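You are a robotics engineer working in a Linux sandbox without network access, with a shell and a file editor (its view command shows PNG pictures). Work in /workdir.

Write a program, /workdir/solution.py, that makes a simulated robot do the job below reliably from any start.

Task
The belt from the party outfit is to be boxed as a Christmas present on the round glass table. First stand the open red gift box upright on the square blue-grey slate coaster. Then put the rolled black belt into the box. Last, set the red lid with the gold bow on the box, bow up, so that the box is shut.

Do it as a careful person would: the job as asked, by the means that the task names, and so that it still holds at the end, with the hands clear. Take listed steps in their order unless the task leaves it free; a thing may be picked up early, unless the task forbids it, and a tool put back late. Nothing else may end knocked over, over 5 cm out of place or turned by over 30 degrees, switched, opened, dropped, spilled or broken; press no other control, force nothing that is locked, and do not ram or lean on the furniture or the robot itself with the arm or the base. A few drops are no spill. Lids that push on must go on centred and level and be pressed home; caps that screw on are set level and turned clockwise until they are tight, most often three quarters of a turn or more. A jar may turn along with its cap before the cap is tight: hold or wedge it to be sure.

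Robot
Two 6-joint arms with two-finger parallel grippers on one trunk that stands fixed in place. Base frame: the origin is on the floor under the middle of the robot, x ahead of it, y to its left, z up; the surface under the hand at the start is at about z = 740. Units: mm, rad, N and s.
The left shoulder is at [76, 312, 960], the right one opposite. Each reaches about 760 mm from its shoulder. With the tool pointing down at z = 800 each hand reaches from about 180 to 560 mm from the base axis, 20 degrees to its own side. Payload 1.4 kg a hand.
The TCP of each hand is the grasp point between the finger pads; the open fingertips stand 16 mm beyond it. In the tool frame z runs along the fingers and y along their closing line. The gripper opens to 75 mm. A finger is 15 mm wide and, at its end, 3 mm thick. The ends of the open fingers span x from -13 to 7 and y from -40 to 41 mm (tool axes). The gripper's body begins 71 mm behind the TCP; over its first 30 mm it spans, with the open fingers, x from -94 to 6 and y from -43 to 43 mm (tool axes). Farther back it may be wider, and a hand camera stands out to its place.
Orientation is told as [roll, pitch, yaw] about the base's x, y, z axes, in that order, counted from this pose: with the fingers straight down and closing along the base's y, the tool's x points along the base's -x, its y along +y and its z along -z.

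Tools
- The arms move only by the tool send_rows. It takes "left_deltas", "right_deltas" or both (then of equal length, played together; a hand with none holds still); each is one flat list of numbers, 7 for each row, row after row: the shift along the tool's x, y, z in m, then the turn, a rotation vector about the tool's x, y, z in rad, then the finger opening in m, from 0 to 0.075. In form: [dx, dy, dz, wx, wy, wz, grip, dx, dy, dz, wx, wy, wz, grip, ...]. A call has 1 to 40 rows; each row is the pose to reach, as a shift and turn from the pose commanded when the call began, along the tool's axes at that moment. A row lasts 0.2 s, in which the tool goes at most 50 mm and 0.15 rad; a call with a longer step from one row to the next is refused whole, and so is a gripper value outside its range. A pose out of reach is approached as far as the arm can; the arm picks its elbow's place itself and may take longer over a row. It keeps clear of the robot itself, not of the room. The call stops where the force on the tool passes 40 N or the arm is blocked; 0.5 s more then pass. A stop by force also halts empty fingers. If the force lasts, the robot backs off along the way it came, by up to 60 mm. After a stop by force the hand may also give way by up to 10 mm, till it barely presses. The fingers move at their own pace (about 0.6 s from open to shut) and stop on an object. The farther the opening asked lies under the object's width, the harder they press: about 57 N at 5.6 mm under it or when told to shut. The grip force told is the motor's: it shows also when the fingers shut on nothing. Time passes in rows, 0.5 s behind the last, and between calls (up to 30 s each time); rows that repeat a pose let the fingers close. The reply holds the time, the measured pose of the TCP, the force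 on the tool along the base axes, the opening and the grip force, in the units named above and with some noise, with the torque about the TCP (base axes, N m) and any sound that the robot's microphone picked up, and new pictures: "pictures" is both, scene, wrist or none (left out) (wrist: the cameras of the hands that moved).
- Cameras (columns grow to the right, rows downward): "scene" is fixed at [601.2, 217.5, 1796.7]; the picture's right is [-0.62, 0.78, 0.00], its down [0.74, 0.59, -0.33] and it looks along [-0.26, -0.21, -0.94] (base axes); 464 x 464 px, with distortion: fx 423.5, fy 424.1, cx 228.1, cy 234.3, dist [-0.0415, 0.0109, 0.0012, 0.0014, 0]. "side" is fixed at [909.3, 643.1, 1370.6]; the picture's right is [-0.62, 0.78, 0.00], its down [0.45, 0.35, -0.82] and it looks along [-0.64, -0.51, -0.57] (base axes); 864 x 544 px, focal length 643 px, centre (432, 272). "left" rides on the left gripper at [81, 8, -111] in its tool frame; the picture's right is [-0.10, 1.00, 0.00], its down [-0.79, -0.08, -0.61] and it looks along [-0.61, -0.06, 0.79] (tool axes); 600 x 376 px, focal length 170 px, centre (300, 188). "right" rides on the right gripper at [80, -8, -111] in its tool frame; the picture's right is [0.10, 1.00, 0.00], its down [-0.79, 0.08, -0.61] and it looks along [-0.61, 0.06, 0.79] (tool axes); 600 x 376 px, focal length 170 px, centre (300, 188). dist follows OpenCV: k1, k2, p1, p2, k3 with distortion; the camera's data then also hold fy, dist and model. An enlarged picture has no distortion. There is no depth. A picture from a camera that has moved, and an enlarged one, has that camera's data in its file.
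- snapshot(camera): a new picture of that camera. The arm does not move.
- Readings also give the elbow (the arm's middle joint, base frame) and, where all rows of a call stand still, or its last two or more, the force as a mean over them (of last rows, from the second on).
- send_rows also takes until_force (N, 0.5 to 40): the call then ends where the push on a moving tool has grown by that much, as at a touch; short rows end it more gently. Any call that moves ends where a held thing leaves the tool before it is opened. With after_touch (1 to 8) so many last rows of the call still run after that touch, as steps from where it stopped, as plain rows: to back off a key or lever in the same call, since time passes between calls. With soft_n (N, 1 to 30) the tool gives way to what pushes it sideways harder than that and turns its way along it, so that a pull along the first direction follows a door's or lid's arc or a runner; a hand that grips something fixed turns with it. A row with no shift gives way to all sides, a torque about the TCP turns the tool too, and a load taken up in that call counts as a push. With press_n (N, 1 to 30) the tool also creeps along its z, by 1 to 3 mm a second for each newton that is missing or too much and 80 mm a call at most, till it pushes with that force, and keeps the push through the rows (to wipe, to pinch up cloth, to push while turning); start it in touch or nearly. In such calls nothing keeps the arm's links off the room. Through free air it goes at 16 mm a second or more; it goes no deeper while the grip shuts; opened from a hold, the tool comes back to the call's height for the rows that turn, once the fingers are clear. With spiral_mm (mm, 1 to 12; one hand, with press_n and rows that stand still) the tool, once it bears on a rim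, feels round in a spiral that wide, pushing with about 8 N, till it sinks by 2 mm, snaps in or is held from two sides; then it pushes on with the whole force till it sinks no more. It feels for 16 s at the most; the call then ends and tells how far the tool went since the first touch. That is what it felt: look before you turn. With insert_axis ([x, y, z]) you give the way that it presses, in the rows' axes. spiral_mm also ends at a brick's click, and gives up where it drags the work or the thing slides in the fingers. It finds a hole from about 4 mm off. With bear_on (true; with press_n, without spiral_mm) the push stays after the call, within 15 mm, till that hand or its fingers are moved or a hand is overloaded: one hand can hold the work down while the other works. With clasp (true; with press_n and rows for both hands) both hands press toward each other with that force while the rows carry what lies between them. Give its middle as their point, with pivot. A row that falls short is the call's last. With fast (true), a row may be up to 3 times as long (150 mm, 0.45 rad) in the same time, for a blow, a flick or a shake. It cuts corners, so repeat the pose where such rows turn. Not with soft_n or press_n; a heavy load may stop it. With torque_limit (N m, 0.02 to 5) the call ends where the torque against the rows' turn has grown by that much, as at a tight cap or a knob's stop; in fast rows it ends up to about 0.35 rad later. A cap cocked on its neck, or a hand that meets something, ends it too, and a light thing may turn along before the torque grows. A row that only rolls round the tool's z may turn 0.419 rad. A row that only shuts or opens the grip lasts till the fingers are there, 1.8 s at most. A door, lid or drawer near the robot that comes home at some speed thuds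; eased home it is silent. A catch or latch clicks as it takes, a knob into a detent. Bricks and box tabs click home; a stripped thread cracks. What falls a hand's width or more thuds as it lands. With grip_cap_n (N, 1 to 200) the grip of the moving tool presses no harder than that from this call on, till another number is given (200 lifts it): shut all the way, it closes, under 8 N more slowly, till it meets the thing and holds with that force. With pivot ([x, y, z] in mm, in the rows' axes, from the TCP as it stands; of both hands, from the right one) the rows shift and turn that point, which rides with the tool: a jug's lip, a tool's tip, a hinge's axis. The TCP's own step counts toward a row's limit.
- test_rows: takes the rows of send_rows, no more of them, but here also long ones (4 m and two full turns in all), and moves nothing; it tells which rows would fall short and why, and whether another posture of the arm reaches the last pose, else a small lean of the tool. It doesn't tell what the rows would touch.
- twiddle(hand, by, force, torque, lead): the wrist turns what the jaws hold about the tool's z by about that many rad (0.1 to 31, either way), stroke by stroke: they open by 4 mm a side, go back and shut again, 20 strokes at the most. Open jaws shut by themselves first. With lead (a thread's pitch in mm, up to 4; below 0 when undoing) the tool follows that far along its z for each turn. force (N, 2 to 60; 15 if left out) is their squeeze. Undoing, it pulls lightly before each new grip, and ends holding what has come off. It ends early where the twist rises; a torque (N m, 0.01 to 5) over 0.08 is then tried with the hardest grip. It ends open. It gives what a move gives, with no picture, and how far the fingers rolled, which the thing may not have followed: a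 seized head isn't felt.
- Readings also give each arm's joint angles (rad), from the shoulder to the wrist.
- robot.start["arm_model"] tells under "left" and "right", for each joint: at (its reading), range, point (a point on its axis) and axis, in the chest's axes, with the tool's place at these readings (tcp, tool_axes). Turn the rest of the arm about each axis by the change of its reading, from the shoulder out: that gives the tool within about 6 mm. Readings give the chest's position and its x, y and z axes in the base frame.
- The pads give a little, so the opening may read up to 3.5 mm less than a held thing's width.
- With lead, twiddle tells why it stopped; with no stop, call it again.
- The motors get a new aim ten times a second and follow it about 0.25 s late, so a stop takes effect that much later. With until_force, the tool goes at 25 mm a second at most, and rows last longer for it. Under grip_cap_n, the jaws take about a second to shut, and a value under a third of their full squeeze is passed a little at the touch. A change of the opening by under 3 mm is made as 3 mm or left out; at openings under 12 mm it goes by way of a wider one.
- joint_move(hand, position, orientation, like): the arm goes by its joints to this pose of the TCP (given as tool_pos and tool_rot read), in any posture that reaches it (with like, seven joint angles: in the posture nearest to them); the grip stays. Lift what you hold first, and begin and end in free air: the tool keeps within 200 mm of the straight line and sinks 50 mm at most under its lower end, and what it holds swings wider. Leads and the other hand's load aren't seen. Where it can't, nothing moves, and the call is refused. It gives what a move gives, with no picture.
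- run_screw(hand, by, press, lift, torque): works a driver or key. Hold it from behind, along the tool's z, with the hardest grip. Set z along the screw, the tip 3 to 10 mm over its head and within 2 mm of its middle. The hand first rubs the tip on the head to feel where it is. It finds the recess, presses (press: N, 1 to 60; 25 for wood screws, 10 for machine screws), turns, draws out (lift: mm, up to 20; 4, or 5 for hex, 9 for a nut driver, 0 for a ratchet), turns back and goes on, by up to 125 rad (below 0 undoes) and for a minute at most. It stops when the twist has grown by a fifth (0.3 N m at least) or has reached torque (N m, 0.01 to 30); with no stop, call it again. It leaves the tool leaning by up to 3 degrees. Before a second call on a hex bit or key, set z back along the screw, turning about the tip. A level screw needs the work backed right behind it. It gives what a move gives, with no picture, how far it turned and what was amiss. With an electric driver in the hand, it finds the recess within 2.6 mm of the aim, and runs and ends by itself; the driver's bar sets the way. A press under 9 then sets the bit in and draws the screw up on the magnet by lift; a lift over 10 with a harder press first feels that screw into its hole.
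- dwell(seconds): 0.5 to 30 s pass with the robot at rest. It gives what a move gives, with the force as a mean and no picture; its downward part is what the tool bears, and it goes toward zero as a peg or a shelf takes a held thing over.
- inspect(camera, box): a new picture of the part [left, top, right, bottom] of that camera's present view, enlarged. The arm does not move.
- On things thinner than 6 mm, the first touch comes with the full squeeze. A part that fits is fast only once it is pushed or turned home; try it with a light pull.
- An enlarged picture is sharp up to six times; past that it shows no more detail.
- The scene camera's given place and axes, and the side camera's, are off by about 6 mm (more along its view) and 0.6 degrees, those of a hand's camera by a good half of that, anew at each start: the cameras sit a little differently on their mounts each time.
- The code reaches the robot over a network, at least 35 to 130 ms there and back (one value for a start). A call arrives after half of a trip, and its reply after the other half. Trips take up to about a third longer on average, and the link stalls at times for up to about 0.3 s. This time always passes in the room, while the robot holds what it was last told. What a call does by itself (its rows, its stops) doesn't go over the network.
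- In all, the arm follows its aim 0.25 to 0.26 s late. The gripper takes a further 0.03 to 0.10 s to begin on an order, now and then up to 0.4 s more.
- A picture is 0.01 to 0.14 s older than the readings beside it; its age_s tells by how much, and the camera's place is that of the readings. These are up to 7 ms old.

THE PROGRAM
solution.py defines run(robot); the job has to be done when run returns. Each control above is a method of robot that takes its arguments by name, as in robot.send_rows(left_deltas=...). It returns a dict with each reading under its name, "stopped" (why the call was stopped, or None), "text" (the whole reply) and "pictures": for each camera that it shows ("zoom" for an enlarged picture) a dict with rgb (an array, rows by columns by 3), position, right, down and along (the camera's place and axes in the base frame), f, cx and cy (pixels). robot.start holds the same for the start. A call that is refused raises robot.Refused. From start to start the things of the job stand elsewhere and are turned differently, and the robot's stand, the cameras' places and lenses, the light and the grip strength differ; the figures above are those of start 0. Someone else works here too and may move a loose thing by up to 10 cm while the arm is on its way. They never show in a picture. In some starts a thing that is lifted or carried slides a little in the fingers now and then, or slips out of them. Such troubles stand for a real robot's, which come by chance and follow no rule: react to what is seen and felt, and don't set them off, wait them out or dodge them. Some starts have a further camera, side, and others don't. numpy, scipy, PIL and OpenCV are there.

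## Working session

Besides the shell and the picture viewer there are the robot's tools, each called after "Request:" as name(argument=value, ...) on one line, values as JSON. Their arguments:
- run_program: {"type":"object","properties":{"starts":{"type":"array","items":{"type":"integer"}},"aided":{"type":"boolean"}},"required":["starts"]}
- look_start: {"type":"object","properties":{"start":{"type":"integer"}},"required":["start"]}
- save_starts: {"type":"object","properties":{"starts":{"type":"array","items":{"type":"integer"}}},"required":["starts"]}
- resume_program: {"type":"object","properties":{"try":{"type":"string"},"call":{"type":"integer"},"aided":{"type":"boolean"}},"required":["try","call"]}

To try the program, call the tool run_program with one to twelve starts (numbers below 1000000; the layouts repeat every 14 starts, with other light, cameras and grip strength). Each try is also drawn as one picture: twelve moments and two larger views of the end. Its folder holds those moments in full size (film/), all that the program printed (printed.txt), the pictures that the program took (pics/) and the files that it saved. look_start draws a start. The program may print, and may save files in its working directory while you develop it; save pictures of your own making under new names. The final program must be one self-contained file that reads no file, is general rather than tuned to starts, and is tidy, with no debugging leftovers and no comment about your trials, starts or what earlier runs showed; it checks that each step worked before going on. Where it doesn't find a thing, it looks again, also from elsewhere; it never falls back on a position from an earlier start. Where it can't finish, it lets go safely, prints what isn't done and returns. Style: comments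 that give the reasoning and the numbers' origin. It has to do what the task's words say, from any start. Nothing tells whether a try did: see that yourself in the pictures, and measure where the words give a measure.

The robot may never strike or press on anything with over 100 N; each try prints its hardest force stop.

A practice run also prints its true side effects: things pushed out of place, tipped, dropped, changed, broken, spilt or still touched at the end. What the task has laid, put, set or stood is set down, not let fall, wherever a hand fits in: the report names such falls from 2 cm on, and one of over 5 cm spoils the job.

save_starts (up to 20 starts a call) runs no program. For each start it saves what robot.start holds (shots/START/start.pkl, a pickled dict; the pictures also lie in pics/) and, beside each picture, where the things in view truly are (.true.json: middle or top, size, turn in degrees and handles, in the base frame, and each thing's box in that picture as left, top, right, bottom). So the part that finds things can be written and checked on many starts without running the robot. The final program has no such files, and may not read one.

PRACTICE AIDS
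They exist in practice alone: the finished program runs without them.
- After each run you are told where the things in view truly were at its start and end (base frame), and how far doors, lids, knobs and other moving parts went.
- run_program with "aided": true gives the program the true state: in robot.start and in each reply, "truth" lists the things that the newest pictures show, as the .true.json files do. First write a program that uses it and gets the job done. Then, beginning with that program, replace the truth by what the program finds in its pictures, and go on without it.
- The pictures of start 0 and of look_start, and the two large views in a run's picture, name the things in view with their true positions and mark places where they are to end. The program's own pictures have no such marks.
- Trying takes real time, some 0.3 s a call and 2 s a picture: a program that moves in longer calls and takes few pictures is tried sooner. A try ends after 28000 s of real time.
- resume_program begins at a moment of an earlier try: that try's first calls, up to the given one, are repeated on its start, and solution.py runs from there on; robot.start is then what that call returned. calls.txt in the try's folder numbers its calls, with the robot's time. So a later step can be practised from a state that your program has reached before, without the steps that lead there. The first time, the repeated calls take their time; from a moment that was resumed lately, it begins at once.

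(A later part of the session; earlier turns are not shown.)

```bash
cd /workdir && sed -n 1,520p solution.py
```

```text
"""Boxes a belt as a present: the box onto the coaster, the belt into the box, the lid on top.

The arms are soft and their readings several millimetres and degrees off, so all fine work is
steered by eye. Models of the four things are fitted to the edges in the pictures: the fixed
camera tells where the things are, and a hand's own camera where that hand is against them.

The job runs as a loop. With the hands out of the way the table is looked over, and the first
step that isn't done is tried. If something goes wrong, the load is put back and the loop goes
round again; so each step is checked, and what has been moved or has slipped is found anew.
"""
import heapq
from collections import namedtuple
from contextlib import suppress
from itertools import chain, islice, product, repeat, takewhile

import cv2
import numpy as np
from scipy import ndimage
from scipy.spatial.transform import Rotation

DEG = np.pi / 180
UP = np.array([0.0, 0.0, 1.0])
DOWNWARD = np.diag([-1.0, 1.0, -1.0])   # tool axes at orientation [0, 0, 0]


class Setback(Exception):
    """A step did not work out; the text says what was seen or felt."""


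# ---------------------------------------------------------------- poses (4 x 4, mm)

def pose(p=(0, 0, 0), R=None):
    T = np.eye(4)
    T[:3, 3] = p
    if R is not None:
        T[:3, :3] = R
    return T


def turn(vector):
    return cv2.Rodrigues(np.asarray(vector, float))[0]


def turn_vector(R):
    return Rotation.from_matrix(R[:3, :3]).as_rotvec()


def about_z(angle):
    c, s = np.cos(angle), np.sin(angle)
    return np.array([[c, -s, 0], [s, c, 0], [0, 0, 1.0]])


def about_y(angle):
    c, s = np.cos(angle), np.sin(angle)
    return np.array([[c, 0, s], [0, 1.0, 0], [-s, 0, c]])


def about_x(angle):
    c, s = np.cos(angle), np.sin(angle)
    return np.array([[1.0, 0, 0], [0, c, -s], [0, s, c]])


def inv(T):
    return pose(-T[:3, :3].T @ T[:3, 3], T[:3, :3].T)


def apply(T, points):
    return np.asarray(points, float) @ T[:3, :3].T + T[:3, 3]


def shifted(T, shift):
    return T + np.einsum("...i,ij,k->...jk", np.asarray(shift, float), np.eye(3, 4), np.eye(4)[3])


def raised(T, dz):
    return shifted(T, np.multiply.outer(dz, UP))


def between(A, B, s):
    R = A[:3, :3] @ turn(s * turn_vector(A[:3, :3].T @ B[:3, :3]))
    return pose((1 - s) * A[:3, 3] + s * B[:3, 3], R)


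def gap(A, B):
    """Distance (mm) and angle (rad) between two poses."""
    cosine = (np.sum(A[:3, :3] * B[:3, :3]) - 1) / 2
    return np.linalg.norm(A[:3, 3] - B[:3, 3]), np.arccos(np.clip(cosine, -1, 1))


def offset(T, square):
    """How far a pose lies from the middle of a square thing, along the latter's sides."""
    return np.abs(apply(inv(square), T[:3, 3])[:2]).max()


def yaw_of(T):
    return np.arctan2(T[1, 0] - T[0, 1], T[0, 0] + T[1, 1])


def tilt_of(T):
    return np.arccos(np.clip(T[2, 2], -1, 1))


def wrap(angle, period=2 * np.pi):
    return (angle + period / 2) % period - period / 2


def unit(v):
    return v / (np.linalg.norm(v, axis=-1, keepdims=True) + 1e-12)


def tool_axes(heading, pitch=0.0, lean=0.0):
    """Fingers down, swung by `pitch` toward `heading` and by `lean` to the left of it."""
    return about_z(heading) @ about_x(lean) @ about_y(-pitch) @ DOWNWARD


# ---------------------------------------------------------------- the arms

# Link lengths of robot.start["arm_model"]. Joint angles are counted here alike for both
# arms: base turn, three pitches, wrist swing, roll.
SHOULDER_OUT, UPPER_ARM, WRIST_DROP = 20.0, 264.0, 74.0
FOREARM, FOREARM_RISE = np.hypot(245.0, 60.0), np.arctan2(60.0, 245.0)
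WRIST_IN_TOOL = np.array([-44.0, 0.0, -166.3])      # where the last two axes cross
MOTOR_OUT = 65.0                                    # from the scene camera's pictures


class Chain:
    """Forward and inverse kinematics of one arm."""

    def __init__(self, name, start):
        model = start["arm_model"][name]
        self.base = np.array(start["chest position"]) + [*model["point"][0][:2], 0.0]
        mirror = -1.0 if name == "left" else 1.0
        sign = np.array([mirror, 1, 1, 1, -mirror, -mirror])
        zero = np.array([0, 0, np.pi / 2, np.pi / 2, np.pi / 2, 0])
        ends = np.delete(np.array(model["range"]), 2, axis=0)       # the third joint is fixed
        self.low, self.high = np.sort((ends.T - zero) * sign, axis=0)

    def joints(self, q):
        """Places of shoulder, elbow, wrist pitch axis, wrist crossing and swing motor."""
        out = np.array([np.cos(q[0]), np.sin(q[0]), 0.0])
        fore, hand = FOREARM_RISE - q[1] - q[2], q[1] + q[2] + q[3]
        shoulder = self.base + SHOULDER_OUT * out
        elbow = shoulder + UPPER_ARM * (np.sin(q[1]) * out + np.cos(q[1]) * UP)
        wrist = elbow + FOREARM * (np.cos(fore) * out + np.sin(fore) * UP)
        crossing = wrist - WRIST_DROP * (np.sin(hand) * out + np.cos(hand) * UP)
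        motor = crossing + MOTOR_OUT * (np.cos(hand) * out - np.sin(hand) * UP)
        return np.array([shoulder, elbow, wrist, crossing, motor])

    def forward(self, q):
        R = about_z(q[0]) @ about_y(q[1] + q[2] + q[3]) @ about_x(q[4]) @ about_z(q[5]) @ DOWNWARD
        return pose(self.joints(q)[3] - R @ WRIST_IN_TOOL, R)

    def inverse(self, T, bias=0.0):
        """Joint angles (elbow up, less `bias`) for one pose or many, and their margin: how far
        the nearest joint is from its end, in rad."""
        x, y, z = np.moveaxis(T[..., :3, :3] @ WRIST_IN_TOOL + T[..., :3, 3] - self.base, -1, 0)
        base_turn, radius = np.arctan2(y, x), np.hypot(x, y)
        M = T[..., :3, :3] @ DOWNWARD
        c, s = np.cos(base_turn)[..., None], np.sin(base_turn)[..., None]
        ahead, left = c * M[..., 0, :] + s * M[..., 1, :], c * M[..., 1, :] - s * M[..., 0, :]
        hand, swing = np.arctan2(ahead[..., 2], M[..., 2, 2]), -np.arcsin(np.clip(left[..., 2], -1, 1))
        out, up = radius - SHOULDER_OUT + WRIST_DROP * np.sin(hand), z + WRIST_DROP * np.cos(hand)
        cosine = (out ** 2 + up ** 2 - UPPER_ARM ** 2 - FOREARM ** 2) / (2 * UPPER_ARM * FOREARM)
        bend = np.arccos(np.clip(cosine, -1, 1))
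        shoulder = np.arctan2(out, up) - np.arctan2(FOREARM * np.sin(bend), UPPER_ARM + FOREARM * np.cos(bend))
        elbow = bend - np.pi / 2 + FOREARM_RISE
        roll = np.arctan2(left[..., 0], left[..., 1])
        q = np.stack([base_turn, shoulder, elbow, hand - shoulder - elbow, swing, roll], -1) - bias
        # Two more things count as ends: a nearly straight elbow, where the hand can't be
        # steered in and out, and a wrist that comes within 150 mm of the arm's own foot.
        stretch = np.where(cosine < 1, bend - 0.3, 0.7 - cosine)
        return q, np.min([(q - self.low).min(-1), (self.high - q).min(-1), stretch, (radius - 150) / 150], axis=0)


# How far each joint (rad) stays behind its command on account of friction; measured by
# driving the joints slowly to and fro. At the fingertips this adds up to about 8 mm.
JOINT_LAG = np.array([2.3, 11.5, 6.5, 3.5, 4.2, 3.7]) / 1000
# How the true pose differs from the read one: mostly by the wrist's joints (rad) being off,
# for the rest by a plain shift (mm). Held as joint errors, it carries over to other postures.
JOINT_ERROR, SHIFT_ERROR = np.array([0.01, 0.01, 0.015, 0.04, 0.04, 0.04]), 5.0


class Hand:
    """One arm with its gripper. Three poses of the TCP are kept: `aim` as commanded, `read`
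    as the motors tell, and T, the true one as the cameras last showed it to differ from that."""

    def __init__(self, robot, name):
        self.robot, self.name = robot, name
        self.side = 1.0 if name == "left" else -1.0
        self.chain = Chain(name, robot.start)
        self.shift, self.bias = np.zeros(3), np.zeros(6)
        self.note(robot.start)
        self.aim, self.opening = self.read.copy(), 75.0
        self.astray = False                     # after a stop, `aim` is only a guess
        self.load, self.hold = None, None       # the held thing and its pose in the tool frame

    def note(self, reply):
        position, orientation, self.width, self.angles = (
            reply[f"{self.name}_{key}"] for key in ("tool_pos", "tool_rot", "grip_width", "joint angles"))
        self.read = pose(position, Rotation.from_euler("xyz", orientation).as_matrix() @ DOWNWARD)

    def as_true(self, read):
        return shifted(self.chain.forward(self.chain.inverse(read)[0] + self.bias), self.shift)

    @property
    def T(self):
        return self.as_true(self.read)

    @T.setter
    def T(self, true):
        def change(T):
            return np.r_[T[:3, 3] - self.read[:3, 3], turn_vector(T @ inv(self.read))]

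        q = self.chain.inverse(self.read)[0]
        by_joints = [change(self.chain.forward(q + error)) for error in np.diag(JOINT_ERROR)]
        causes = np.column_stack([SHIFT_ERROR * np.eye(6, 3)] + by_joints)
        self.shift = SHIFT_ERROR * (np.linalg.pinv(causes) @ change(true))[:3]
        self.bias = self.chain.inverse(shifted(true, -self.shift))[0] - q

    def solve(self, T):
        """The joint readings at which the tool is truly at T, and their margin."""
        return self.chain.inverse(shifted(T, -self.shift), self.bias)

    def margin(self, T):
        return self.solve(T)[1]

    def holds(self):
        """Empty fingers shut to 0; even a thing at the very tips keeps them apart."""
        return self.load is not None and self.width > 0.4 * HELD[self.load.kind]

    def play(self, aims, **options):
        """Commands the poses, a row each."""
        for first in range(0, len(aims), 40):
            part, back = aims[first:first + 40], inv(self.aim)
            rows = [[*(back @ T)[:3, 3] / 1000, *turn_vector(back @ T), self.opening / 1000] for T in part]
            reply = self.robot.send_rows(**{f"{self.name}_deltas": np.ravel(rows).tolist()}, **options)
            self.note(reply)
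            if self.load:
                self.load.T = self.T @ self.hold
            if reply["stopped"] or "out of reach" in reply["text"]:
                # The robot has put its aim on the path, as far along as the tool got.
                path = [self.aim] + part
                steps = [between(a, b, s) for a, b in zip(path, path[1:]) for s in np.linspace(0, 1, 21)]
                self.aim, self.astray = min(steps, key=lambda T: np.dot(gap(T, self.read), [1, 100])), True
                raise Setback(f"the {self.name} arm was stopped ({reply['stopped'] or 'out of reach'})")
            self.aim = part[-1]

    def anchor(self):
        """Makes the aim known again, by commanding the present pose outright."""
        if self.astray:
            self.aim, self.astray = self.read, False
            angles = Rotation.from_matrix(self.aim[:3, :3] @ DOWNWARD).as_euler("xyz")
            self.note(self.robot.joint_move(hand=self.name, position=self.aim[:3, 3].tolist(),
                                            orientation=angles.tolist(), like=list(self.angles)))

    def follow(self, aims, step):
        """Runs along the commanded poses at up to `step` mm a row, easing in and out."""
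        path = [self.aim] + list(aims)
        # A turn of 1 rad counts as 350 mm, which keeps the rows' turns within their limit.
        way = np.cumsum([0] + [max(1e-6, *np.multiply(gap(a, b), [1, 350])) for a, b in zip(path, path[1:])])
        s = np.linspace(0, 1, 2 + int(1.5 * way[-1] / step))[1:]
        at = np.interp(way[-1] * (s - 0.5 * np.sin(2 * np.pi * s) / (2 * np.pi)), way, np.arange(len(path)))
        pieces = np.minimum(at.astype(int), len(path) - 2)
        self.play([between(path[k], path[k + 1], x - k) for k, x in zip(pieces, at)])

    def go(self, *targets, step=10.0):
        """Moves through true poses in straight lines. Each joint's command leads it by its
        friction lag, so the tool keeps to the lines within about 2 mm."""
        q = self.chain.inverse(self.read)[0]
        lead = self.chain.inverse(self.aim)[0] - q
        aims, last = [], self.T
        for target in targets:
            count = 1 + int(max(np.multiply(gap(last, target), [1, 350])) / 15)
            for s in np.arange(1, count + 1) / count:
                q_next, margin = self.solve(between(last, target, s))
                if margin < -0.15:
                    raise Setback(f"the {self.name} arm does not reach that far")
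                # A joint that turns back first has to cross its dead band; one that hardly
                # has to move is left as it is.
                way, need = np.sign(q_next - q), np.clip(np.abs(q_next - q) / 0.001 - 0.3, 0, 1)
                lead += need * (way * np.clip(way * lead, 0.7 * JOINT_LAG, 2 * JOINT_LAG) - lead)
                q = q_next
                aims.append(self.chain.forward(q + lead))
            last = target
        self.follow(aims, step)

    def settle(self, target, within=1.5, step=10.0):
        """Goes to a pose and corrects until the readings agree with it. A turn counts by how
        far it moves the edge of a held thing, 70 mm away."""
        for _ in range(4):
            self.go(target, step=step)
            if np.dot(gap(self.T, target), [1, 70]) < within:
                break

    def grip(self, opening):
        self.opening = opening
        self.play([self.aim])


# ---------------------------------------------------------------- pictures

class View:
    """A picture with its camera, whose pose is T."""

    def __init__(self, picture):
        self.rgb = np.asarray(picture["rgb"], np.float32)
        self.height, self.wide = self.rgb.shape[:2]
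        axes = np.column_stack([picture[k] for k in ("right", "down", "along")])
        self.T = pose(picture["position"], Rotation.from_matrix(axes).as_matrix())
        self.f = np.array([picture["f"], picture.get("fy", picture["f"])], float)
        self.centre = np.array([picture["cx"], picture["cy"]], float)
        self.dist = picture.get("dist")
        self.blind = np.zeros((self.height, self.wide), np.uint8)

    def pixels(self, local):
        xy = local[..., :2] / np.maximum(local[..., 2:], 1.0)
        if self.dist is not None:
            k1, k2, p1, p2, k3 = self.dist
            x, y = xy[..., 0], xy[..., 1]
            r2 = np.minimum(x * x + y * y, 2.0)
            radial = 1 + r2 * (k1 + r2 * (k2 + r2 * k3))
            xy = np.stack([x * radial + 2 * p1 * x * y + p2 * (r2 + 2 * x * x),
                           y * radial + 2 * p2 * x * y + p1 * (r2 + 2 * y * y)], -1)
        return xy * self.f + self.centre

    def project(self, points):
        return self.pixels(apply(inv(self.T), points))

    def depth(self, points):
        return (np.asarray(points) - self.T[:3, 3]) @ self.T[:3, 2]

    def inside(self, uv, border=2):
        return ((uv[..., 0] > border) & (uv[..., 0] < self.wide - border)
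                & (uv[..., 1] > border) & (uv[..., 1] < self.height - border))

    def blot(self, points, radius):
        """Marks as blind what lies behind the hull of some balls: a part of the robot."""
        depth = self.depth(points)
        if depth.min() > 20:
            ring = np.exp(2j * np.pi * np.arange(8) / 8).view(float).reshape(8, 1, 2)
            uv = self.project(points) + ring * (radius * self.f[0] / depth)[:, None]
            cv2.fillConvexPoly(self.blind, cv2.convexHull(np.int32(np.clip(uv, -1e4, 1e4).reshape(-1, 2))), 1)

    def shows(self, points):
        uv = self.project(points)
        pixel = np.int32(np.clip(uv, 0, [self.wide - 1, self.height - 1]))
        return self.inside(uv) & (self.depth(points) > 25) & (self.blind[pixel[..., 1], pixel[..., 0]] == 0)

    def sample(self, uv, image=None):
        """Picture values at uv (rows x columns x 2); pixel centres lie at half numbers."""
        uv = (uv - 0.5).astype(np.float32)
        return cv2.remap(self.rgb if image is None else image, uv[..., 0], uv[..., 1],
                         cv2.INTER_LINEAR, borderMode=cv2.BORDER_REPLICATE)


def redness(rgb):
    """About 0.6 on the red card; under 0.25 on wood, gold, white and grey."""
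    return (rgb[..., 0] - rgb[..., 1]) / (rgb[..., 0] + rgb[..., 1] + 20)


# ---------------------------------------------------------------- fitting models to edges

# The things, measured in enlarged pictures (mm). Each has its origin under its middle.
TABLE = 740.0
BOX_HALF, BOX_HEIGHT, BOX_RIM, BOX_ROUND = 65.3, 97.1, 1.2, 1.2
BOX_WALL, BOX_FLOOR, BELT_HOLE, LID_DEPTH = 3.3, 4.0, 21.0, 26.0
LID_HALF, LID_HEIGHT, LID_ROUNDS, RIBBON_HALF = 69.2, 30.1, (0.85, 4.5, 2.9), 9.4
COASTER_HALF, COASTER_HEIGHT = 47.0, 4.0
BOW_TURN, BOW_HALF_LENGTH, BOW_HALF_WIDTH, BOW_TOP = 8 * DEG, 45.0, 9.2, 52.0
# The belt is a spiral that ends on its x axis; the buckle is a wire frame standing on edge.
BELT_END, BELT_PITCH, BELT_TURNS, BELT_THICK = 43.2, 5.03, 4.25, 3.3
BELT_FOOT, BELT_HEIGHT = 1.4, 35.0
BUCKLE = np.array([[45.3, -12.0, 35.6], [77.3, 4.3, 35.6]])
BUCKLE_TURN, BUCKLE_HEIGHT, BUCKLE_WIRE = 27.0 * DEG, 34.0, 4.5

# A finger's outline as its own hand's camera sees it, from the pad's plane outward (tool
# frame): two lines on its back, two on its front edge. Triangulated from pictures.
FINGER_LINES = np.array([[[6.7, 2.99, 11.8], [6.6, 6.33, -6.5]], [[7.15, 5.26, -8.75], [6.3, 19.88, -42.56]],
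                         [[-2.0, 0.19, 15.95], [-16.85, 0.01, -0.1]], [[-21.6, 0.37, -5.4], [-43.2, 1.83, -29.3]]])

SIDES = np.array([[1.0, 0, 0], [0, 1.0, 0], [-1.0, 0, 0], [0, -1.0, 0]])
STANDING = np.array([30, 30, 0.3, 0.002, 0.002, 0.3])    # what a fit may change, as sigmas:
FREE = np.array([30, 30, 30, 0.3, 0.3, 0.3])             # shift in mm, then turn in rad


class Thing:
    def __init__(self, kind, T):
        self.kind, self.T = kind, T

    @property
    def place(self):
        return self.T[:3, 3]

    def seen(self, *views):
        """The share of its edge points that the last fit found; a handful proves nothing."""
        return sum(self.found[view] for view in views) / max(sum(self.due[view] for view in views), 25)


def aloft(thing):
    """Whether a thing is off the table. Its size in a picture tells its height within 10 mm."""
    return thing.place[2] > TABLE + 35


def straight(a, b, outward, spacing=4.0, trim=3.0):
    """Sample points along an edge, with its direction and the side away from the red."""
    length = np.linalg.norm(b - a)
    s = np.linspace(trim, length - trim, max(3, int(length / spacing)))[:, None]
    along = (b - a) / length
    return a + s * along, np.tile(along, (len(s), 1)), np.tile(outward, (len(s), 1))


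def skyline(a, b, n1, n2, radius, eye):
    """The outline of the rounded edge a-b between two faces, if it is one from `eye`."""
    a, b = a - radius * (n1 + n2), b - radius * (n1 + n2)
    normal = unit(np.cross(b - a, eye - a))
    normal *= np.sign(normal @ (n1 + n2))
    if min(normal @ n1, normal @ n2) < 0:
        return []
    return [straight(a + radius * normal, b + radius * normal, normal, trim=3.0 + radius)]


def block_outline(half, height, rounds, eye):
    """Outline of a square block whose lower, upright and, if given, upper edges are rounded by `rounds`."""
    edges = []
    for n, t in zip(SIDES, np.roll(SIDES, -1, axis=0)):
        a, b = half * (n - t), half * (n + t)
        edges += skyline(b, b + height * UP, n, t, rounds[1], eye)
        edges += skyline(a, b, n, -UP, rounds[0], eye)
        for radius in rounds[2:]:
            edges += skyline(a + height * UP, b + height * UP, n, UP, radius, eye)
    return edges


def coil(angle):
    """Points on the foot of the belt's middle line, with its direction and the way outward."""
    out = np.c_[np.cos(angle), np.sin(angle), 0 * angle]
    return out * (BELT_END + BELT_PITCH * angle[:, None] / (2 * np.pi)), np.cross(UP, out), out


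def belt_edges(eye):
    """The tops of the turns, the outline of the outermost one, and the buckle's wire."""
    foot, along, out = coil(-np.arange(0.1, 2 * np.pi * BELT_TURNS - 0.2, 0.17))
    lines = [(foot + BELT_HEIGHT * UP, along, out)]
    # The strap's end and its loop bulge out near the buckle, so the outline leaves that part out.
    foot, along, out = coil(-np.arange(0.5, 2 * np.pi - 0.2, 0.06))
    foot = foot + BELT_THICK / 2 * out + BELT_FOOT * UP
    facing = np.sum((eye - foot) * out, -1) > 0
    outline = [(foot[facing], along[facing], out[facing])]
    outline += [straight(foot[k], foot[k] + (BELT_HEIGHT - BELT_FOOT) * UP, out[k], 2.5)
                for k in np.flatnonzero(facing[1:] != facing[:-1])]
    across, drop = about_z(BUCKLE_TURN)[:, 1], BUCKLE_HEIGHT * UP
    wires = [straight(a, b, across, 2.0, 5.0) for a, b in (BUCKLE, BUCKLE - drop, (BUCKLE[1], BUCKLE[1] - drop))]
    hidden = [behind_block(wire[0], eye, np.eye(4), [-42, -42, 0], [42, 42, BELT_HEIGHT]) for wire in wires]
    return {"line": lines, "dark": outline, "wire": [[part[~hid] for part in wire] for wire, hid in zip(wires, hidden)]}


def box_edges(eye):
    """The red card ends at the inside of the rim, where the white lining begins. From a low
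    camera the far rim is too thin to show, and the lining meets the background."""
    edges = {"red": block_outline(BOX_HALF, BOX_HEIGHT, [BOX_ROUND] * 2, eye), "step": []}
    for n, t in zip(SIDES, np.roll(SIDES, -1, axis=0)):
        outer, inner = (half * np.array([n - t, n + t]) + BOX_HEIGHT * UP for half in (BOX_HALF, BOX_HALF - BOX_RIM))
        across, above = BOX_HALF - eye @ n, eye[2] - BOX_HEIGHT
        if across < 0:
            edges["red"].append(straight(*inner, -n if above > 0 else UP))
        elif above > across:
            edges["red"] += [straight(*inner, -n), straight(*outer, n)]
        elif above > 8:
            edges["step"].append(straight(*inner, n))
    return edges


def model_edges(kind, eye):
    """Edges of a thing that show from `eye`, all in its own frame, by their look."""
    if kind == "belt":
        return belt_edges(eye)
    if kind == "finger":
        return {"dark": [straight(*line, out * SIDES[1], 1.2, 1.0) for line, out in zip(FINGER_LINES, (1, 1, -1, -1))]}
    if kind == "coaster":
        return {"step": block_outline(COASTER_HALF, COASTER_HEIGHT, [0.5] * 3, eye)}
    if kind == "box":
        return box_edges(eye)
    edges = block_outline(LID_HALF, LID_HEIGHT, LID_ROUNDS, eye)
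    # The flat ribbon runs along the lid's y axis; the bow hides its middle.
    if eye[2] > LID_HEIGHT + 20:
        edges += [straight(*np.array([[x * RIBBON_HALF, y * far, LID_HEIGHT + 0.4] for far in (24, 66)]), -x * SIDES[0])
                  for x in (-1, 1) for y in (-1, 1)]
    return {"red": edges}


def extent(kind):
    """Half width and height of the block that a thing fills."""
    return {"box": (BOX_HALF, BOX_HEIGHT), "lid": (LID_HALF, LID_HEIGHT),
            "coaster": (COASTER_HALF, COASTER_HEIGHT), "belt": (BELT_END * 0.85, BELT_HEIGHT)}[kind]


def behind_block(points, eye, T, low, high):
    """Which points are hidden from `eye` by the block low..high of frame T."""
    origin, ends = apply(inv(T), eye), apply(inv(T), points)
    ray = ends - origin
    ray = np.where(np.abs(ray) < 1e-9, 1e-9, ray)
    s1, s2 = (np.asarray(low) - origin) / ray, (np.asarray(high) - origin) / ray
    enter, leave = np.minimum(s1, s2).max(-1), np.maximum(s1, s2).min(-1)
    return (enter < leave) & (enter < 1) & (leave > 0)


def through_opening(points, eye, box):
    inner = BOX_HALF - BOX_WALL
    return behind_block(points, eye, box.T, [-inner, -inner, BOX_HEIGHT], [inner, inner, BOX_HEIGHT + 0.1])


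def neighbours(thing, things):
    """The things that may hide this one or lie behind it. Where lid and box would stand in
    each other's place, one of them isn't there, so neither may excuse the other's edges."""
    def clash(other):
        both_on_table = {thing.kind, other.kind} == {"lid", "box"} and not (aloft(thing) or aloft(other))
        return both_on_table and gap(thing.T, other.T)[0] < BOX_HALF + LID_HALF - 10

    return [t for t in things if t is not thing and t.kind in ("box", "lid", "belt") and not clash(t)]
```

```bash
cd /workdir && sed -n 520,900p solution.py
```

```text
def unhidden(thing, points, eye, others):
    """Which of a thing's points none of the others hides from `eye`."""
    clear = np.ones(len(points), bool)
    # A lid that is carried, or is on the box, has nothing in front of it.
    for other in [] if thing.kind == "lid" and aloft(thing) else others:
        half, height = extent(other.kind)
        hidden = behind_block(points, eye, other.T, [-half - 1, -half - 1, 0], [half + 1, half + 1, height + 1])
        if (thing.kind, other.kind) == ("belt", "box"):
            # What lies in the box shows through its opening.
            within = np.abs(apply(inv(other.T), points)[:, :2]).max(1) < half - BOX_WALL
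            hidden &= ~(within & through_opening(points, eye, other))
        clear &= ~hidden
    return clear


def before_red(points, eye, others):
    """Which points have red card behind them, where a red edge doesn't show."""
    backed, far = np.zeros(len(points), bool), eye + 10 * (points - eye)
    for other in (t for t in others if t.kind != "belt"):
        half, height = extent(other.kind)
        hit = behind_block(far, eye, other.T, [-half - 2, -half - 2, -2], [half + 2, half + 2, height + 1])
        if other.kind == "box" and apply(inv(other.T), eye)[2] > height:
            hit &= ~through_opening(far, eye, other)
        backed |= hit
    return backed


def edge_samples(view, thing, things):
    """Model points that should show in the picture, for each look: in the thing's frame, as
    pixels, the edges' normals in the picture, and the pixels per mm along these."""
    eye, others = view.T[:3, 3], neighbours(thing, things)
    for look, edges in model_edges(thing.kind, apply(inv(thing.T), eye)).items():
        if not edges:
            continue
        local, along, outward = map(np.concatenate, zip(*edges))
        points = apply(thing.T, local)
        uv = view.project(points)
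        tangent = view.project(apply(thing.T, local + along)) - uv
        normal = unit(tangent)[:, ::-1] * [-1, 1]
        spread = np.sum(normal * (view.project(apply(thing.T, local + outward)) - uv), -1)
        # The tops of the belt's turns are flat strips, which a low camera sees foreshortened.
        scale = np.abs(spread) if look == "line" else view.f[0] / np.maximum(view.depth(points), 1)
        keep = view.shows(points) & unhidden(thing, points, eye, others)
        if look in ("line", "wire"):
            keep &= scale > 0.8         # else they are under 3 pixels wide
        if look == "red":
            # The ribbon's edges lie on top of the lid, whatever is behind that.
            keep &= (local[:, 2] > extent(thing.kind)[1]) | ~before_red(points, eye, others)
            # An edge seen end on has its points crowded on a few pixels; they are thinned out.
            density = np.minimum(np.linalg.norm(tangent, axis=1) / (0.6 * scale), 1)
            keep &= np.diff(np.floor(np.cumsum(density)), prepend=0) > 0
        if keep.sum() >= 5:
            yield look, local[keep], uv[keep], (normal * np.sign(spread)[:, None])[keep], scale[keep]


def edge_strength(look, colour):
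    """How strongly each sample of some colour profiles shows an edge, in units of the least
    strength that stands out from a picture's grain. Profiles run outward."""
    def slope(values, blur, order=1):
        return ndimage.gaussian_filter1d(values, blur, axis=1, order=order)

    if look == "line":
        return -slope(np.log(colour.mean(-1) + 15), 3.6, 2) / 0.002
    if look == "wire":
        # Shiny metal may be brighter or darker than its background, but has an edge on each side.
        change, half = np.linalg.norm(slope(np.log(colour + 15), 1.5), axis=-1), int(round(BUCKLE_WIRE / 2 / 0.25))
        return np.sqrt(np.roll(change, half, axis=1) * np.roll(change, -half, axis=1)) / 0.025
    if look == "dark":
        return slope(np.log(colour.mean(-1) + 10), 2.0) / 0.012
    if look == "step":
        return np.linalg.norm(slope(colour, 2.0), axis=-1)
    # Red minus green is linear in the pixel values, so blur does not shift its edge.
    red = redness(colour)
    inner = ndimage.maximum_filter1d(red, 7, axis=1, origin=3)
    outer = ndimage.minimum_filter1d(red, 7, axis=1, origin=-3)
    strength = -slope(colour[..., 0] - colour[..., 1], 1.6) / 1.5
    return np.where((inner > 0.16) & (outer < 0.33) & (inner > outer + 0.1), strength, np.minimum(strength, 0.99))


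def find_edges(view, look, uv, normal, reach, scale):
    """Searches `reach` pixels to either side of each point: (the edge's offset, whether found)."""
    # Lines and wires have a known width and are sampled every 0.25 mm; edges every half pixel.
    pace = 0.25 * scale if look in ("line", "wire") else np.full(len(uv), 0.5)
    count = int(np.max(reach / pace)) + 14
    steps = pace[:, None] * np.arange(-count, count + 1)
    line = uv[:, None] + steps[..., None] * normal[:, None]
    across = normal[:, None, ::-1] * [-1, 1]
    strength = edge_strength(look, sum(view.sample(line + k * across) for k in (-1.0, 0.0, 1.0)) / 3)
    peak = (strength >= np.roll(strength, 1, axis=1)) & (strength > np.roll(strength, -1, axis=1))
    # Among edges that are strong enough, the nearest is the likeliest.
    out = np.abs(steps) / reach[:, None]
    score = np.minimum(strength, 4 + 0.1 * strength) * peak * (out <= 1) * (1 - 0.5 * out ** 2) * view.inside(line)
    rows, best = np.arange(len(uv)), np.clip(np.argmax(score, axis=1), 1, 2 * count - 1)
    a, b, c = (strength[rows, best + k] for k in (-1, 0, 1))
    fine = np.clip(0.5 * (a - c) / np.minimum(a - 2 * b + c, -1e-6), -0.5, 0.5)
    return steps[rows, best] + pace * fine, score[rows, best] > 1


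def fit(views, things, loose, reaches):
    """Moves things and cameras until the models lie on the pictures' edges.

    `loose` lists what may move, as (members, sigma): each group moves as one, about its first
    member, and sigma is what is to be expected (shifts in mm, then turns in rad). `reaches`
    are the search widths in mm, round by round. Each thing then has, per view, `due` (edge
    points that should show) and `found` (those that were found in place)."""
    slot = {id(m): k for k, (members, _) in enumerate(loose) for m in members}
    leaders = [members[0] for members, _ in loose]
    firsts = [m.T.copy() for m in leaders]
    stiffness = np.concatenate([sigma for _, sigma in loose]) ** -2.0
    for reach_mm in reaches:
        marks = []
        for view, thing in product(views, things):
            for look, local, uv, normal, scale in edge_samples(view, thing, things):
                # The belt's turns are 5 mm apart, so a wider search would jump to the next one.
                narrow = thing.kind == "belt" and look != "wire"
                reach = np.maximum(2.0, scale * (min(reach_mm, 2.0) if narrow else reach_mm))
                aside, found = find_edges(view, look, uv, normal, reach, scale)
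                marks.append((view, thing, local, uv + aside[:, None] * normal, normal, found, reach, scale))
        # Gauss-Newton steps, which give less and less weight to marks that lie far off.
        for tighten in (1.0, 0.6, 0.4, 0.3, 0.3):
            H = np.diag(stiffness)
            drift = [[*(m.T[:3, 3] - T[:3, 3]), *turn_vector(m.T @ inv(T))] for m, T in zip(leaders, firsts)]
            g = -stiffness * np.concatenate(drift)
            for thing in things:
                thing.due, thing.found = dict.fromkeys(views, 0), dict.fromkeys(views, 0)
            for view, thing, local, mark, normal, found, reach, scale in marks:
                points = apply(thing.T, local)
                uv = view.project(points)
                miss = np.sum((mark - uv) * normal, -1)
                noise = np.hypot(0.4, 0.25 * scale)     # px: the edge finder's and the model's
                # Errors along one edge go together, so each point counts as 3 times that noise.
                weight = found / (1 + (miss / np.maximum(noise, 0.5 * tighten * reach)) ** 2) ** 2 / (3 * noise) ** 2
                pull = np.sum((view.project(points + 0.1 * np.eye(3)[:, None]) - uv) * normal, -1).T / 0.1
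                J = np.zeros((len(points), len(loose), 6))
                for member, sign in ((thing, 1), (view, -1)):
                    if id(member) in slot:
                        k = slot[id(member)]
                        J[:, k] += sign * np.hstack([pull, np.cross(points - leaders[k].T[:3, 3], pull)])
                J = J.reshape(len(points), -1)
                H += J.T @ (weight[:, None] * J)
                g += J.T @ (weight * miss)
                thing.due[view] += len(points)
                thing.found[view] += np.sum(found & (np.abs(miss) < 2 * noise))
            for (members, _), step in zip(loose, np.linalg.solve(H, g).reshape(-1, 6)):
                pivot = members[0].T[:3, 3]
                motion = pose(pivot + step[:3], turn(step[3:])) @ pose(-pivot)
                for m in members:
                    m.T = motion @ m.T


def fit_best(views, things, loose, reaches, judge, movers, starts):
    """Tries `fit` from one start after the other, till `judge` gives a good share, and keeps
    the best. A start is a motion of the movers. The last try searches only narrowly, which
    can't be led astray by edges in the background."""
    firsts, tried = [(m, m.T) for members, _ in loose for m in members], []
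    for motion, widths in chain(zip(starts, repeat(reaches)), [(pose(), reaches[-3:])]):
        for m in movers:
            m.T = motion @ m.T
        fit(views, things, loose, widths)
        if judge() > 0.8:
            return
        tried.append((judge(), [(m, m.T) for m, _ in firsts]))
        for m, T in firsts:
            m.T = T
    for m, T in max(tried, key=lambda t: t[0])[1]:
        m.T = T
    fit(views, things, loose, reaches[-1:])


def jog(views, things, members, frame, searches):
    """A start for a fit: the motion of the members that lays the red things' outlines on
    red-to-other edges. Each search is a wide grid and then a fine one, and is given by how far
    it goes along and about the axes of `frame`, three of the six at most."""
    firsts, total = [m.T for m in members], pose()
    reds = {view: np.clip((redness(view.rgb) - 0.2) / 0.2, 0, 1) for view in views}
    for spans, (size, count) in product(searches, ((1.0, 7), (0.2, 3))):
        ticks = np.linspace(-1, 1, 2 * count + 1)
        grid = np.stack(np.meshgrid(*[ticks if span else [0.0] for span in spans]), -1).reshape(-1, 6)
        R, shift = Rotation.from_rotvec(size * (grid * spans)[:, 3:]).as_matrix(), size * (grid * spans)[:, None, :3]
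        nearest, score = np.abs(grid).sum(1) < 1.5 / count, np.zeros(len(grid))
        for view, thing in product(views, things):
            if (view in members) == (thing in members):
                continue
            for _, local, uv, normal, _ in (s for s in edge_samples(view, thing, things) if s[0] == "red"):
                points, normal = apply(inv(frame) @ thing.T, local[::2]), normal[::2]
                points = points @ R.transpose(0, 2, 1) + shift if thing in members else (points - shift) @ R
                moved = view.project(apply(frame, points))
                # Blurred by about one step of the grid, no edge can fall between two steps.
                blur = 1 + 0.6 * np.median(np.linalg.norm(moved[nearest] - uv[::2], axis=-1), axis=1).max()
                soft = cv2.GaussianBlur(reds[view], (0, 0), blur)
                inner, outer = moved - 1.5 * blur * normal, moved + 1.5 * blur * normal
                contrast = view.sample(inner, soft) - view.sample(outer, soft)
                score += np.maximum(contrast * view.inside(inner) * view.inside(outer), -0.1).sum(1)
        best = np.argmax((np.maximum(score, 0) + 1) * (1 - 0.1 * np.sum(grid ** 2, -1)))
        total = frame @ pose(shift[best, 0], R[best]) @ inv(frame) @ total
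        for m, T in zip(members, firsts):
            m.T = total @ T
    for m, T in zip(members, firsts):
        m.T = T
    return total


def belt_shifts(view, belt, reach, rise):
    """Starts for a fit, as a spiral also fits one turn off, though only half as well: no shift,
    then those up to `reach` sideways and `rise` up or down that suit the picture best."""
    yield pose()
    light = cv2.GaussianBlur(np.log(view.rgb.mean(-1) + 15), (0, 0), 1.2)
    ticks = [np.arange(-int(far / 1.5), int(far / 1.5) + 1) * 1.5 for far in (reach, reach, rise)]
    shifts = np.stack(np.meshgrid(*ticks), -1).reshape(-1, 3)
    score = -0.02 * np.linalg.norm(shifts, axis=1)
    for look, local, _, normal, scale in edge_samples(view, belt, []):
        if look != "wire":
            uv = view.project(apply(belt.T, local[::2]) + shifts[:, None])
            step = (normal * scale[:, None])[::2] * (BELT_PITCH / 2 if look == "line" else 1.2)
            inner, middle, outer = (view.sample(uv + k * step, light) for k in (-1, 0, 1))
            contrast = middle - (inner + outer) / 2 if look == "line" else outer - inner
            score += (np.clip(contrast, -0.15, 0.15) * view.inside(uv)).sum(1)
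    for _ in range(4):
        best = shifts[np.argmax(score)]
        score[np.linalg.norm(shifts - best, axis=1) < 4] = -np.inf
        yield pose(best)


# ---------------------------------------------------------------- finding things anew

class TopView:
    """A picture redrawn as seen from straight above, true to scale at one height of a frame."""

    def __init__(self, view, frame, height, x_range, y_range, cell):
        self.frame, self.cell = frame, cell
        self.x, self.y = np.meshgrid(np.arange(*x_range, cell), np.arange(*y_range, cell))
        points = apply(frame, np.stack([self.x, self.y, np.full_like(self.x, height)], -1))
        uv = view.project(points)
        self.shown = view.shows(points)
        shrink = cell * view.f[0] / np.median(np.abs(view.depth(points)))
        self.rgb = view.sample(uv, cv2.GaussianBlur(view.rgb, (0, 0), 0.4 * shrink) if shrink > 1.5 else None)

    def grid(self, reach, yaw):
        """Coordinates in the frame of a thing turned by `yaw`, for drawing a template."""
        ticks = np.arange(-int(reach / self.cell), int(reach / self.cell) + 1) * self.cell
        x, y = np.meshgrid(ticks, ticks)
        return np.cos(yaw) * x + np.sin(yaw) * y, np.cos(yaw) * y - np.sin(yaw) * x

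    def mean(self, image, template):
        """The mean of `image` under the template at each place; what isn't shown counts as 0."""
        shown = self.shown if image.ndim == 2 else self.shown[..., None]
        return cv2.filter2D((image * shown).astype(np.float32), -1, np.float32(template / np.sum(template)),
                            borderType=cv2.BORDER_CONSTANT)

    def best(self, yaws, scores, count, apart=40.0):
        """The best places as (score, pose)."""
        scores = np.array(scores)
        score, which, found = scores.max(0), scores.argmax(0), []
        for _ in range(count):
            at = np.unravel_index(np.argmax(score), score.shape)
            found.append((score[at], self.frame @ pose([self.x[at], self.y[at], 0], about_z(yaws[which[at]]))))
            score = np.where(np.hypot(self.x - self.x[at], self.y - self.y[at]) < apart, -np.inf, score)
        return found


def band(u, v, middle, width, half_length):
    """Template of a soft-edged strip along v at u = middle."""
    return np.clip(1.5 - np.abs(u - middle) / (width / 2), 0, 1) * (np.abs(v) < half_length)


def four_sides(u, v):
    return (u, v), (v, u), (-u, v), (-v, u)


def spot_box(top, count):
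    """A square of red rim round a lining that isn't red."""
    red = redness(top.rgb)
    yaws, scores = np.arange(0, 90, 3) * DEG, []
    for yaw in yaws:
        sides = [top.mean(red, band(a, b, BOX_HALF + 0.5, 4, 58)) - top.mean(red, band(a, b, BOX_HALF - 9, 6, 50))
                 for a, b in four_sides(*top.grid(100, yaw))]
        scores.append(np.sqrt(np.clip(sides, 0, 0.25)).mean(0))
    return top.best(yaws, scores, count)


def spot_lid(top, count):
    """Four red quarters, parted by the ribbon and, for a shorter way, by the bow."""
    red = np.clip((redness(top.rgb) - 0.2) / 0.15, 0, 1)
    yaws, scores = np.arange(0, 180, 6) * DEG, []
    for yaw in yaws:
        u, v = top.grid(110, yaw)
        far = np.maximum(np.abs(u), np.abs(v))
        ribbon = (np.abs(u) < RIBBON_HALF) & (far < LID_HALF)
        scores.append(top.mean(red, (far < LID_HALF) & ~ribbon) - 0.3 * top.mean(red, ribbon & (far > 45))
                      - 0.3 * top.mean(red, (far > LID_HALF) & (far < LID_HALF + 10)))
    return top.best(yaws, scores, count)


def spot_coaster(top, count):
    """A blue-grey square that stands out on all four sides."""
    colour = np.log(top.rgb + 10)
    blue = colour[..., 2] - colour[..., 0]
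    yaws, scores = np.arange(0, 90, 5) * DEG, []
    for yaw in yaws:
        u, v = top.grid(80, yaw)
        steps = []
        for a, b in four_sides(u, v):
            inner, outer = (top.mean(colour, band(a, b, COASTER_HALF + aside, 5, 40)) for aside in (-5, 5))
            step = inner - outer
            steps.append(np.clip(np.abs(step).max(-1), 0, 0.5) * (step[..., 2] - step[..., 0] > -0.05))
        face = np.maximum(np.abs(u), np.abs(v)) < COASTER_HALF - 5
        tint = top.mean(blue, face)
        uneven = np.sqrt(np.maximum(top.mean(colour[..., 2] ** 2, face) - top.mean(colour[..., 2], face) ** 2, 0))
        scores.append(np.sqrt(steps).mean(0) + np.clip(tint, -0.3, 0.2) - uneven)
    return top.best(yaws, scores, count)


def spot_belt(top, count):
    """A dark, colourless ring whose edges all run round one middle."""
    light = np.log(top.rgb.mean(-1) + 10)
    tint = np.abs(np.log((top.rgb[..., 0] + 10) / (top.rgb[..., 2] + 10)))
    u, v = top.grid(70, 0)
    r = np.hypot(u, v)
    ring, around = (r > 24) & (r < 41), (r > 50) & (r < 64)
    gx, gy = (cv2.Sobel(light, -1, *order) / 8 for order in ((1, 0), (0, 1)))
    strength = gx ** 2 + gy ** 2 + 0.03 ** 2
    turns, angle = np.float32((r > 19) & (r < 46)), 2 * np.arctan2(v, u)
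    roundness = sum(cv2.filter2D(np.float32(part / strength * top.shown), -1, np.float32(turns * wave / turns.sum()))
                    for part, wave in ((gx ** 2 - gy ** 2, np.cos(angle)), (2 * gx * gy, np.sin(angle))))
    darker = np.clip(top.mean(light, around) - top.mean(light, ring), -0.3, 0.3)
    return top.best([0.0], [roundness + 0.5 * darker - 0.3 * top.mean(tint, ring)], count)


def centre_belt(view, T, reach):
    """Shifts T by up to `reach` onto the spiral in a close picture: (score, pose)."""
    top = TopView(view, T, BELT_HEIGHT, (-reach - 50, reach + 50), (-reach - 50, reach + 50), 0.7)
    light = np.log(top.rgb.mean(-1) + 15)
    lines = cv2.GaussianBlur(light, (0, 0), 1.0) - cv2.GaussianBlur(light, (0, 0), 3.5)
    lines = np.float32(lines / np.sqrt(cv2.GaussianBlur(lines ** 2, (0, 0), 7.0) + 0.03 ** 2) * top.shown)
    # Turning a spiral only shifts the phase of its lines, so their strength gives the middle.
    u, v = top.grid(45, 0)
    turns = (np.hypot(u, v) > 23) & (np.hypot(u, v) < 41)
    phase = 2 * np.pi * np.hypot(u, v) / BELT_PITCH - np.arctan2(v, u)
    waves = (np.float32(wave(phase) * turns / turns.sum()) for wave in (np.cos, np.sin))
    strength = np.hypot(*(cv2.filter2D(lines, -1, wave) for wave in waves))
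    return top.best([0.0], [np.where(np.hypot(top.x, top.y) <= reach, strength, 0)], 1)[0]


def aim_buckle(view, T):
    """Turns T onto the buckle, which is thin yellow metal: brighter than both its sides."""
    scale = view.f[0] / view.depth(T[:3, 3])
    metal = cv2.GaussianBlur(np.log(view.rgb[..., :2].mean(-1) + 15), (0, 0), 0.5 * scale)
    disc = cv2.getStructuringElement(cv2.MORPH_ELLIPSE, (int(5 * scale) * 2 + 1,) * 2)
    glint = cv2.morphologyEx(metal, cv2.MORPH_TOPHAT, disc)
    wires = np.concatenate([np.linspace(*(BUCKLE - drop * UP), 16)[2:] for drop in (0, 0, BUCKLE_HEIGHT)])
    turned = [T @ pose(R=about_z(yaw)) for yaw in np.arange(0, 360, 1.5) * DEG]
    points = np.array([apply(K, wires) for K in turned])
    shine = (np.minimum(view.sample(view.project(points), glint), 0.6) * view.shows(points)).mean(1)
    return turned[np.argmax(ndimage.gaussian_filter1d(shine, 1.0, mode="wrap"))]


SPOTTERS = {"box": spot_box, "lid": spot_lid, "coaster": spot_coaster, "belt": spot_belt}


def candidates(view, kind, count, floor=TABLE):
    """Likely places of a thing on the table, anywhere within reach of the arms."""
    top = TopView(view, pose([0, 0, floor]), extent(kind)[1], (130, 930), (-480, 500), 2.5)
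    return SPOTTERS[kind](top, count)


# ---------------------------------------------------------------- shapes, for keeping clear

# A finger from the side (tool x, z), measured in the hand cameras' pictures.
FINGER = [(7, 16), (-3, 16), (-46, -30), (-84, -48), (-94, -52), (-94, -70), (7, -70)]


def along(corners, spacing, closed=True):
    """Points on the lines that join the corners."""
    corners = np.array(corners, float)
    ends = zip(corners, np.roll(corners, -1, axis=0)) if closed else zip(corners, corners[1:])
    lines = [np.linspace(a, b, 2 + int(np.linalg.norm(b - a) / spacing))[:-1] for a, b in ends]
    return np.concatenate(lines + [corners[-1:]])
```

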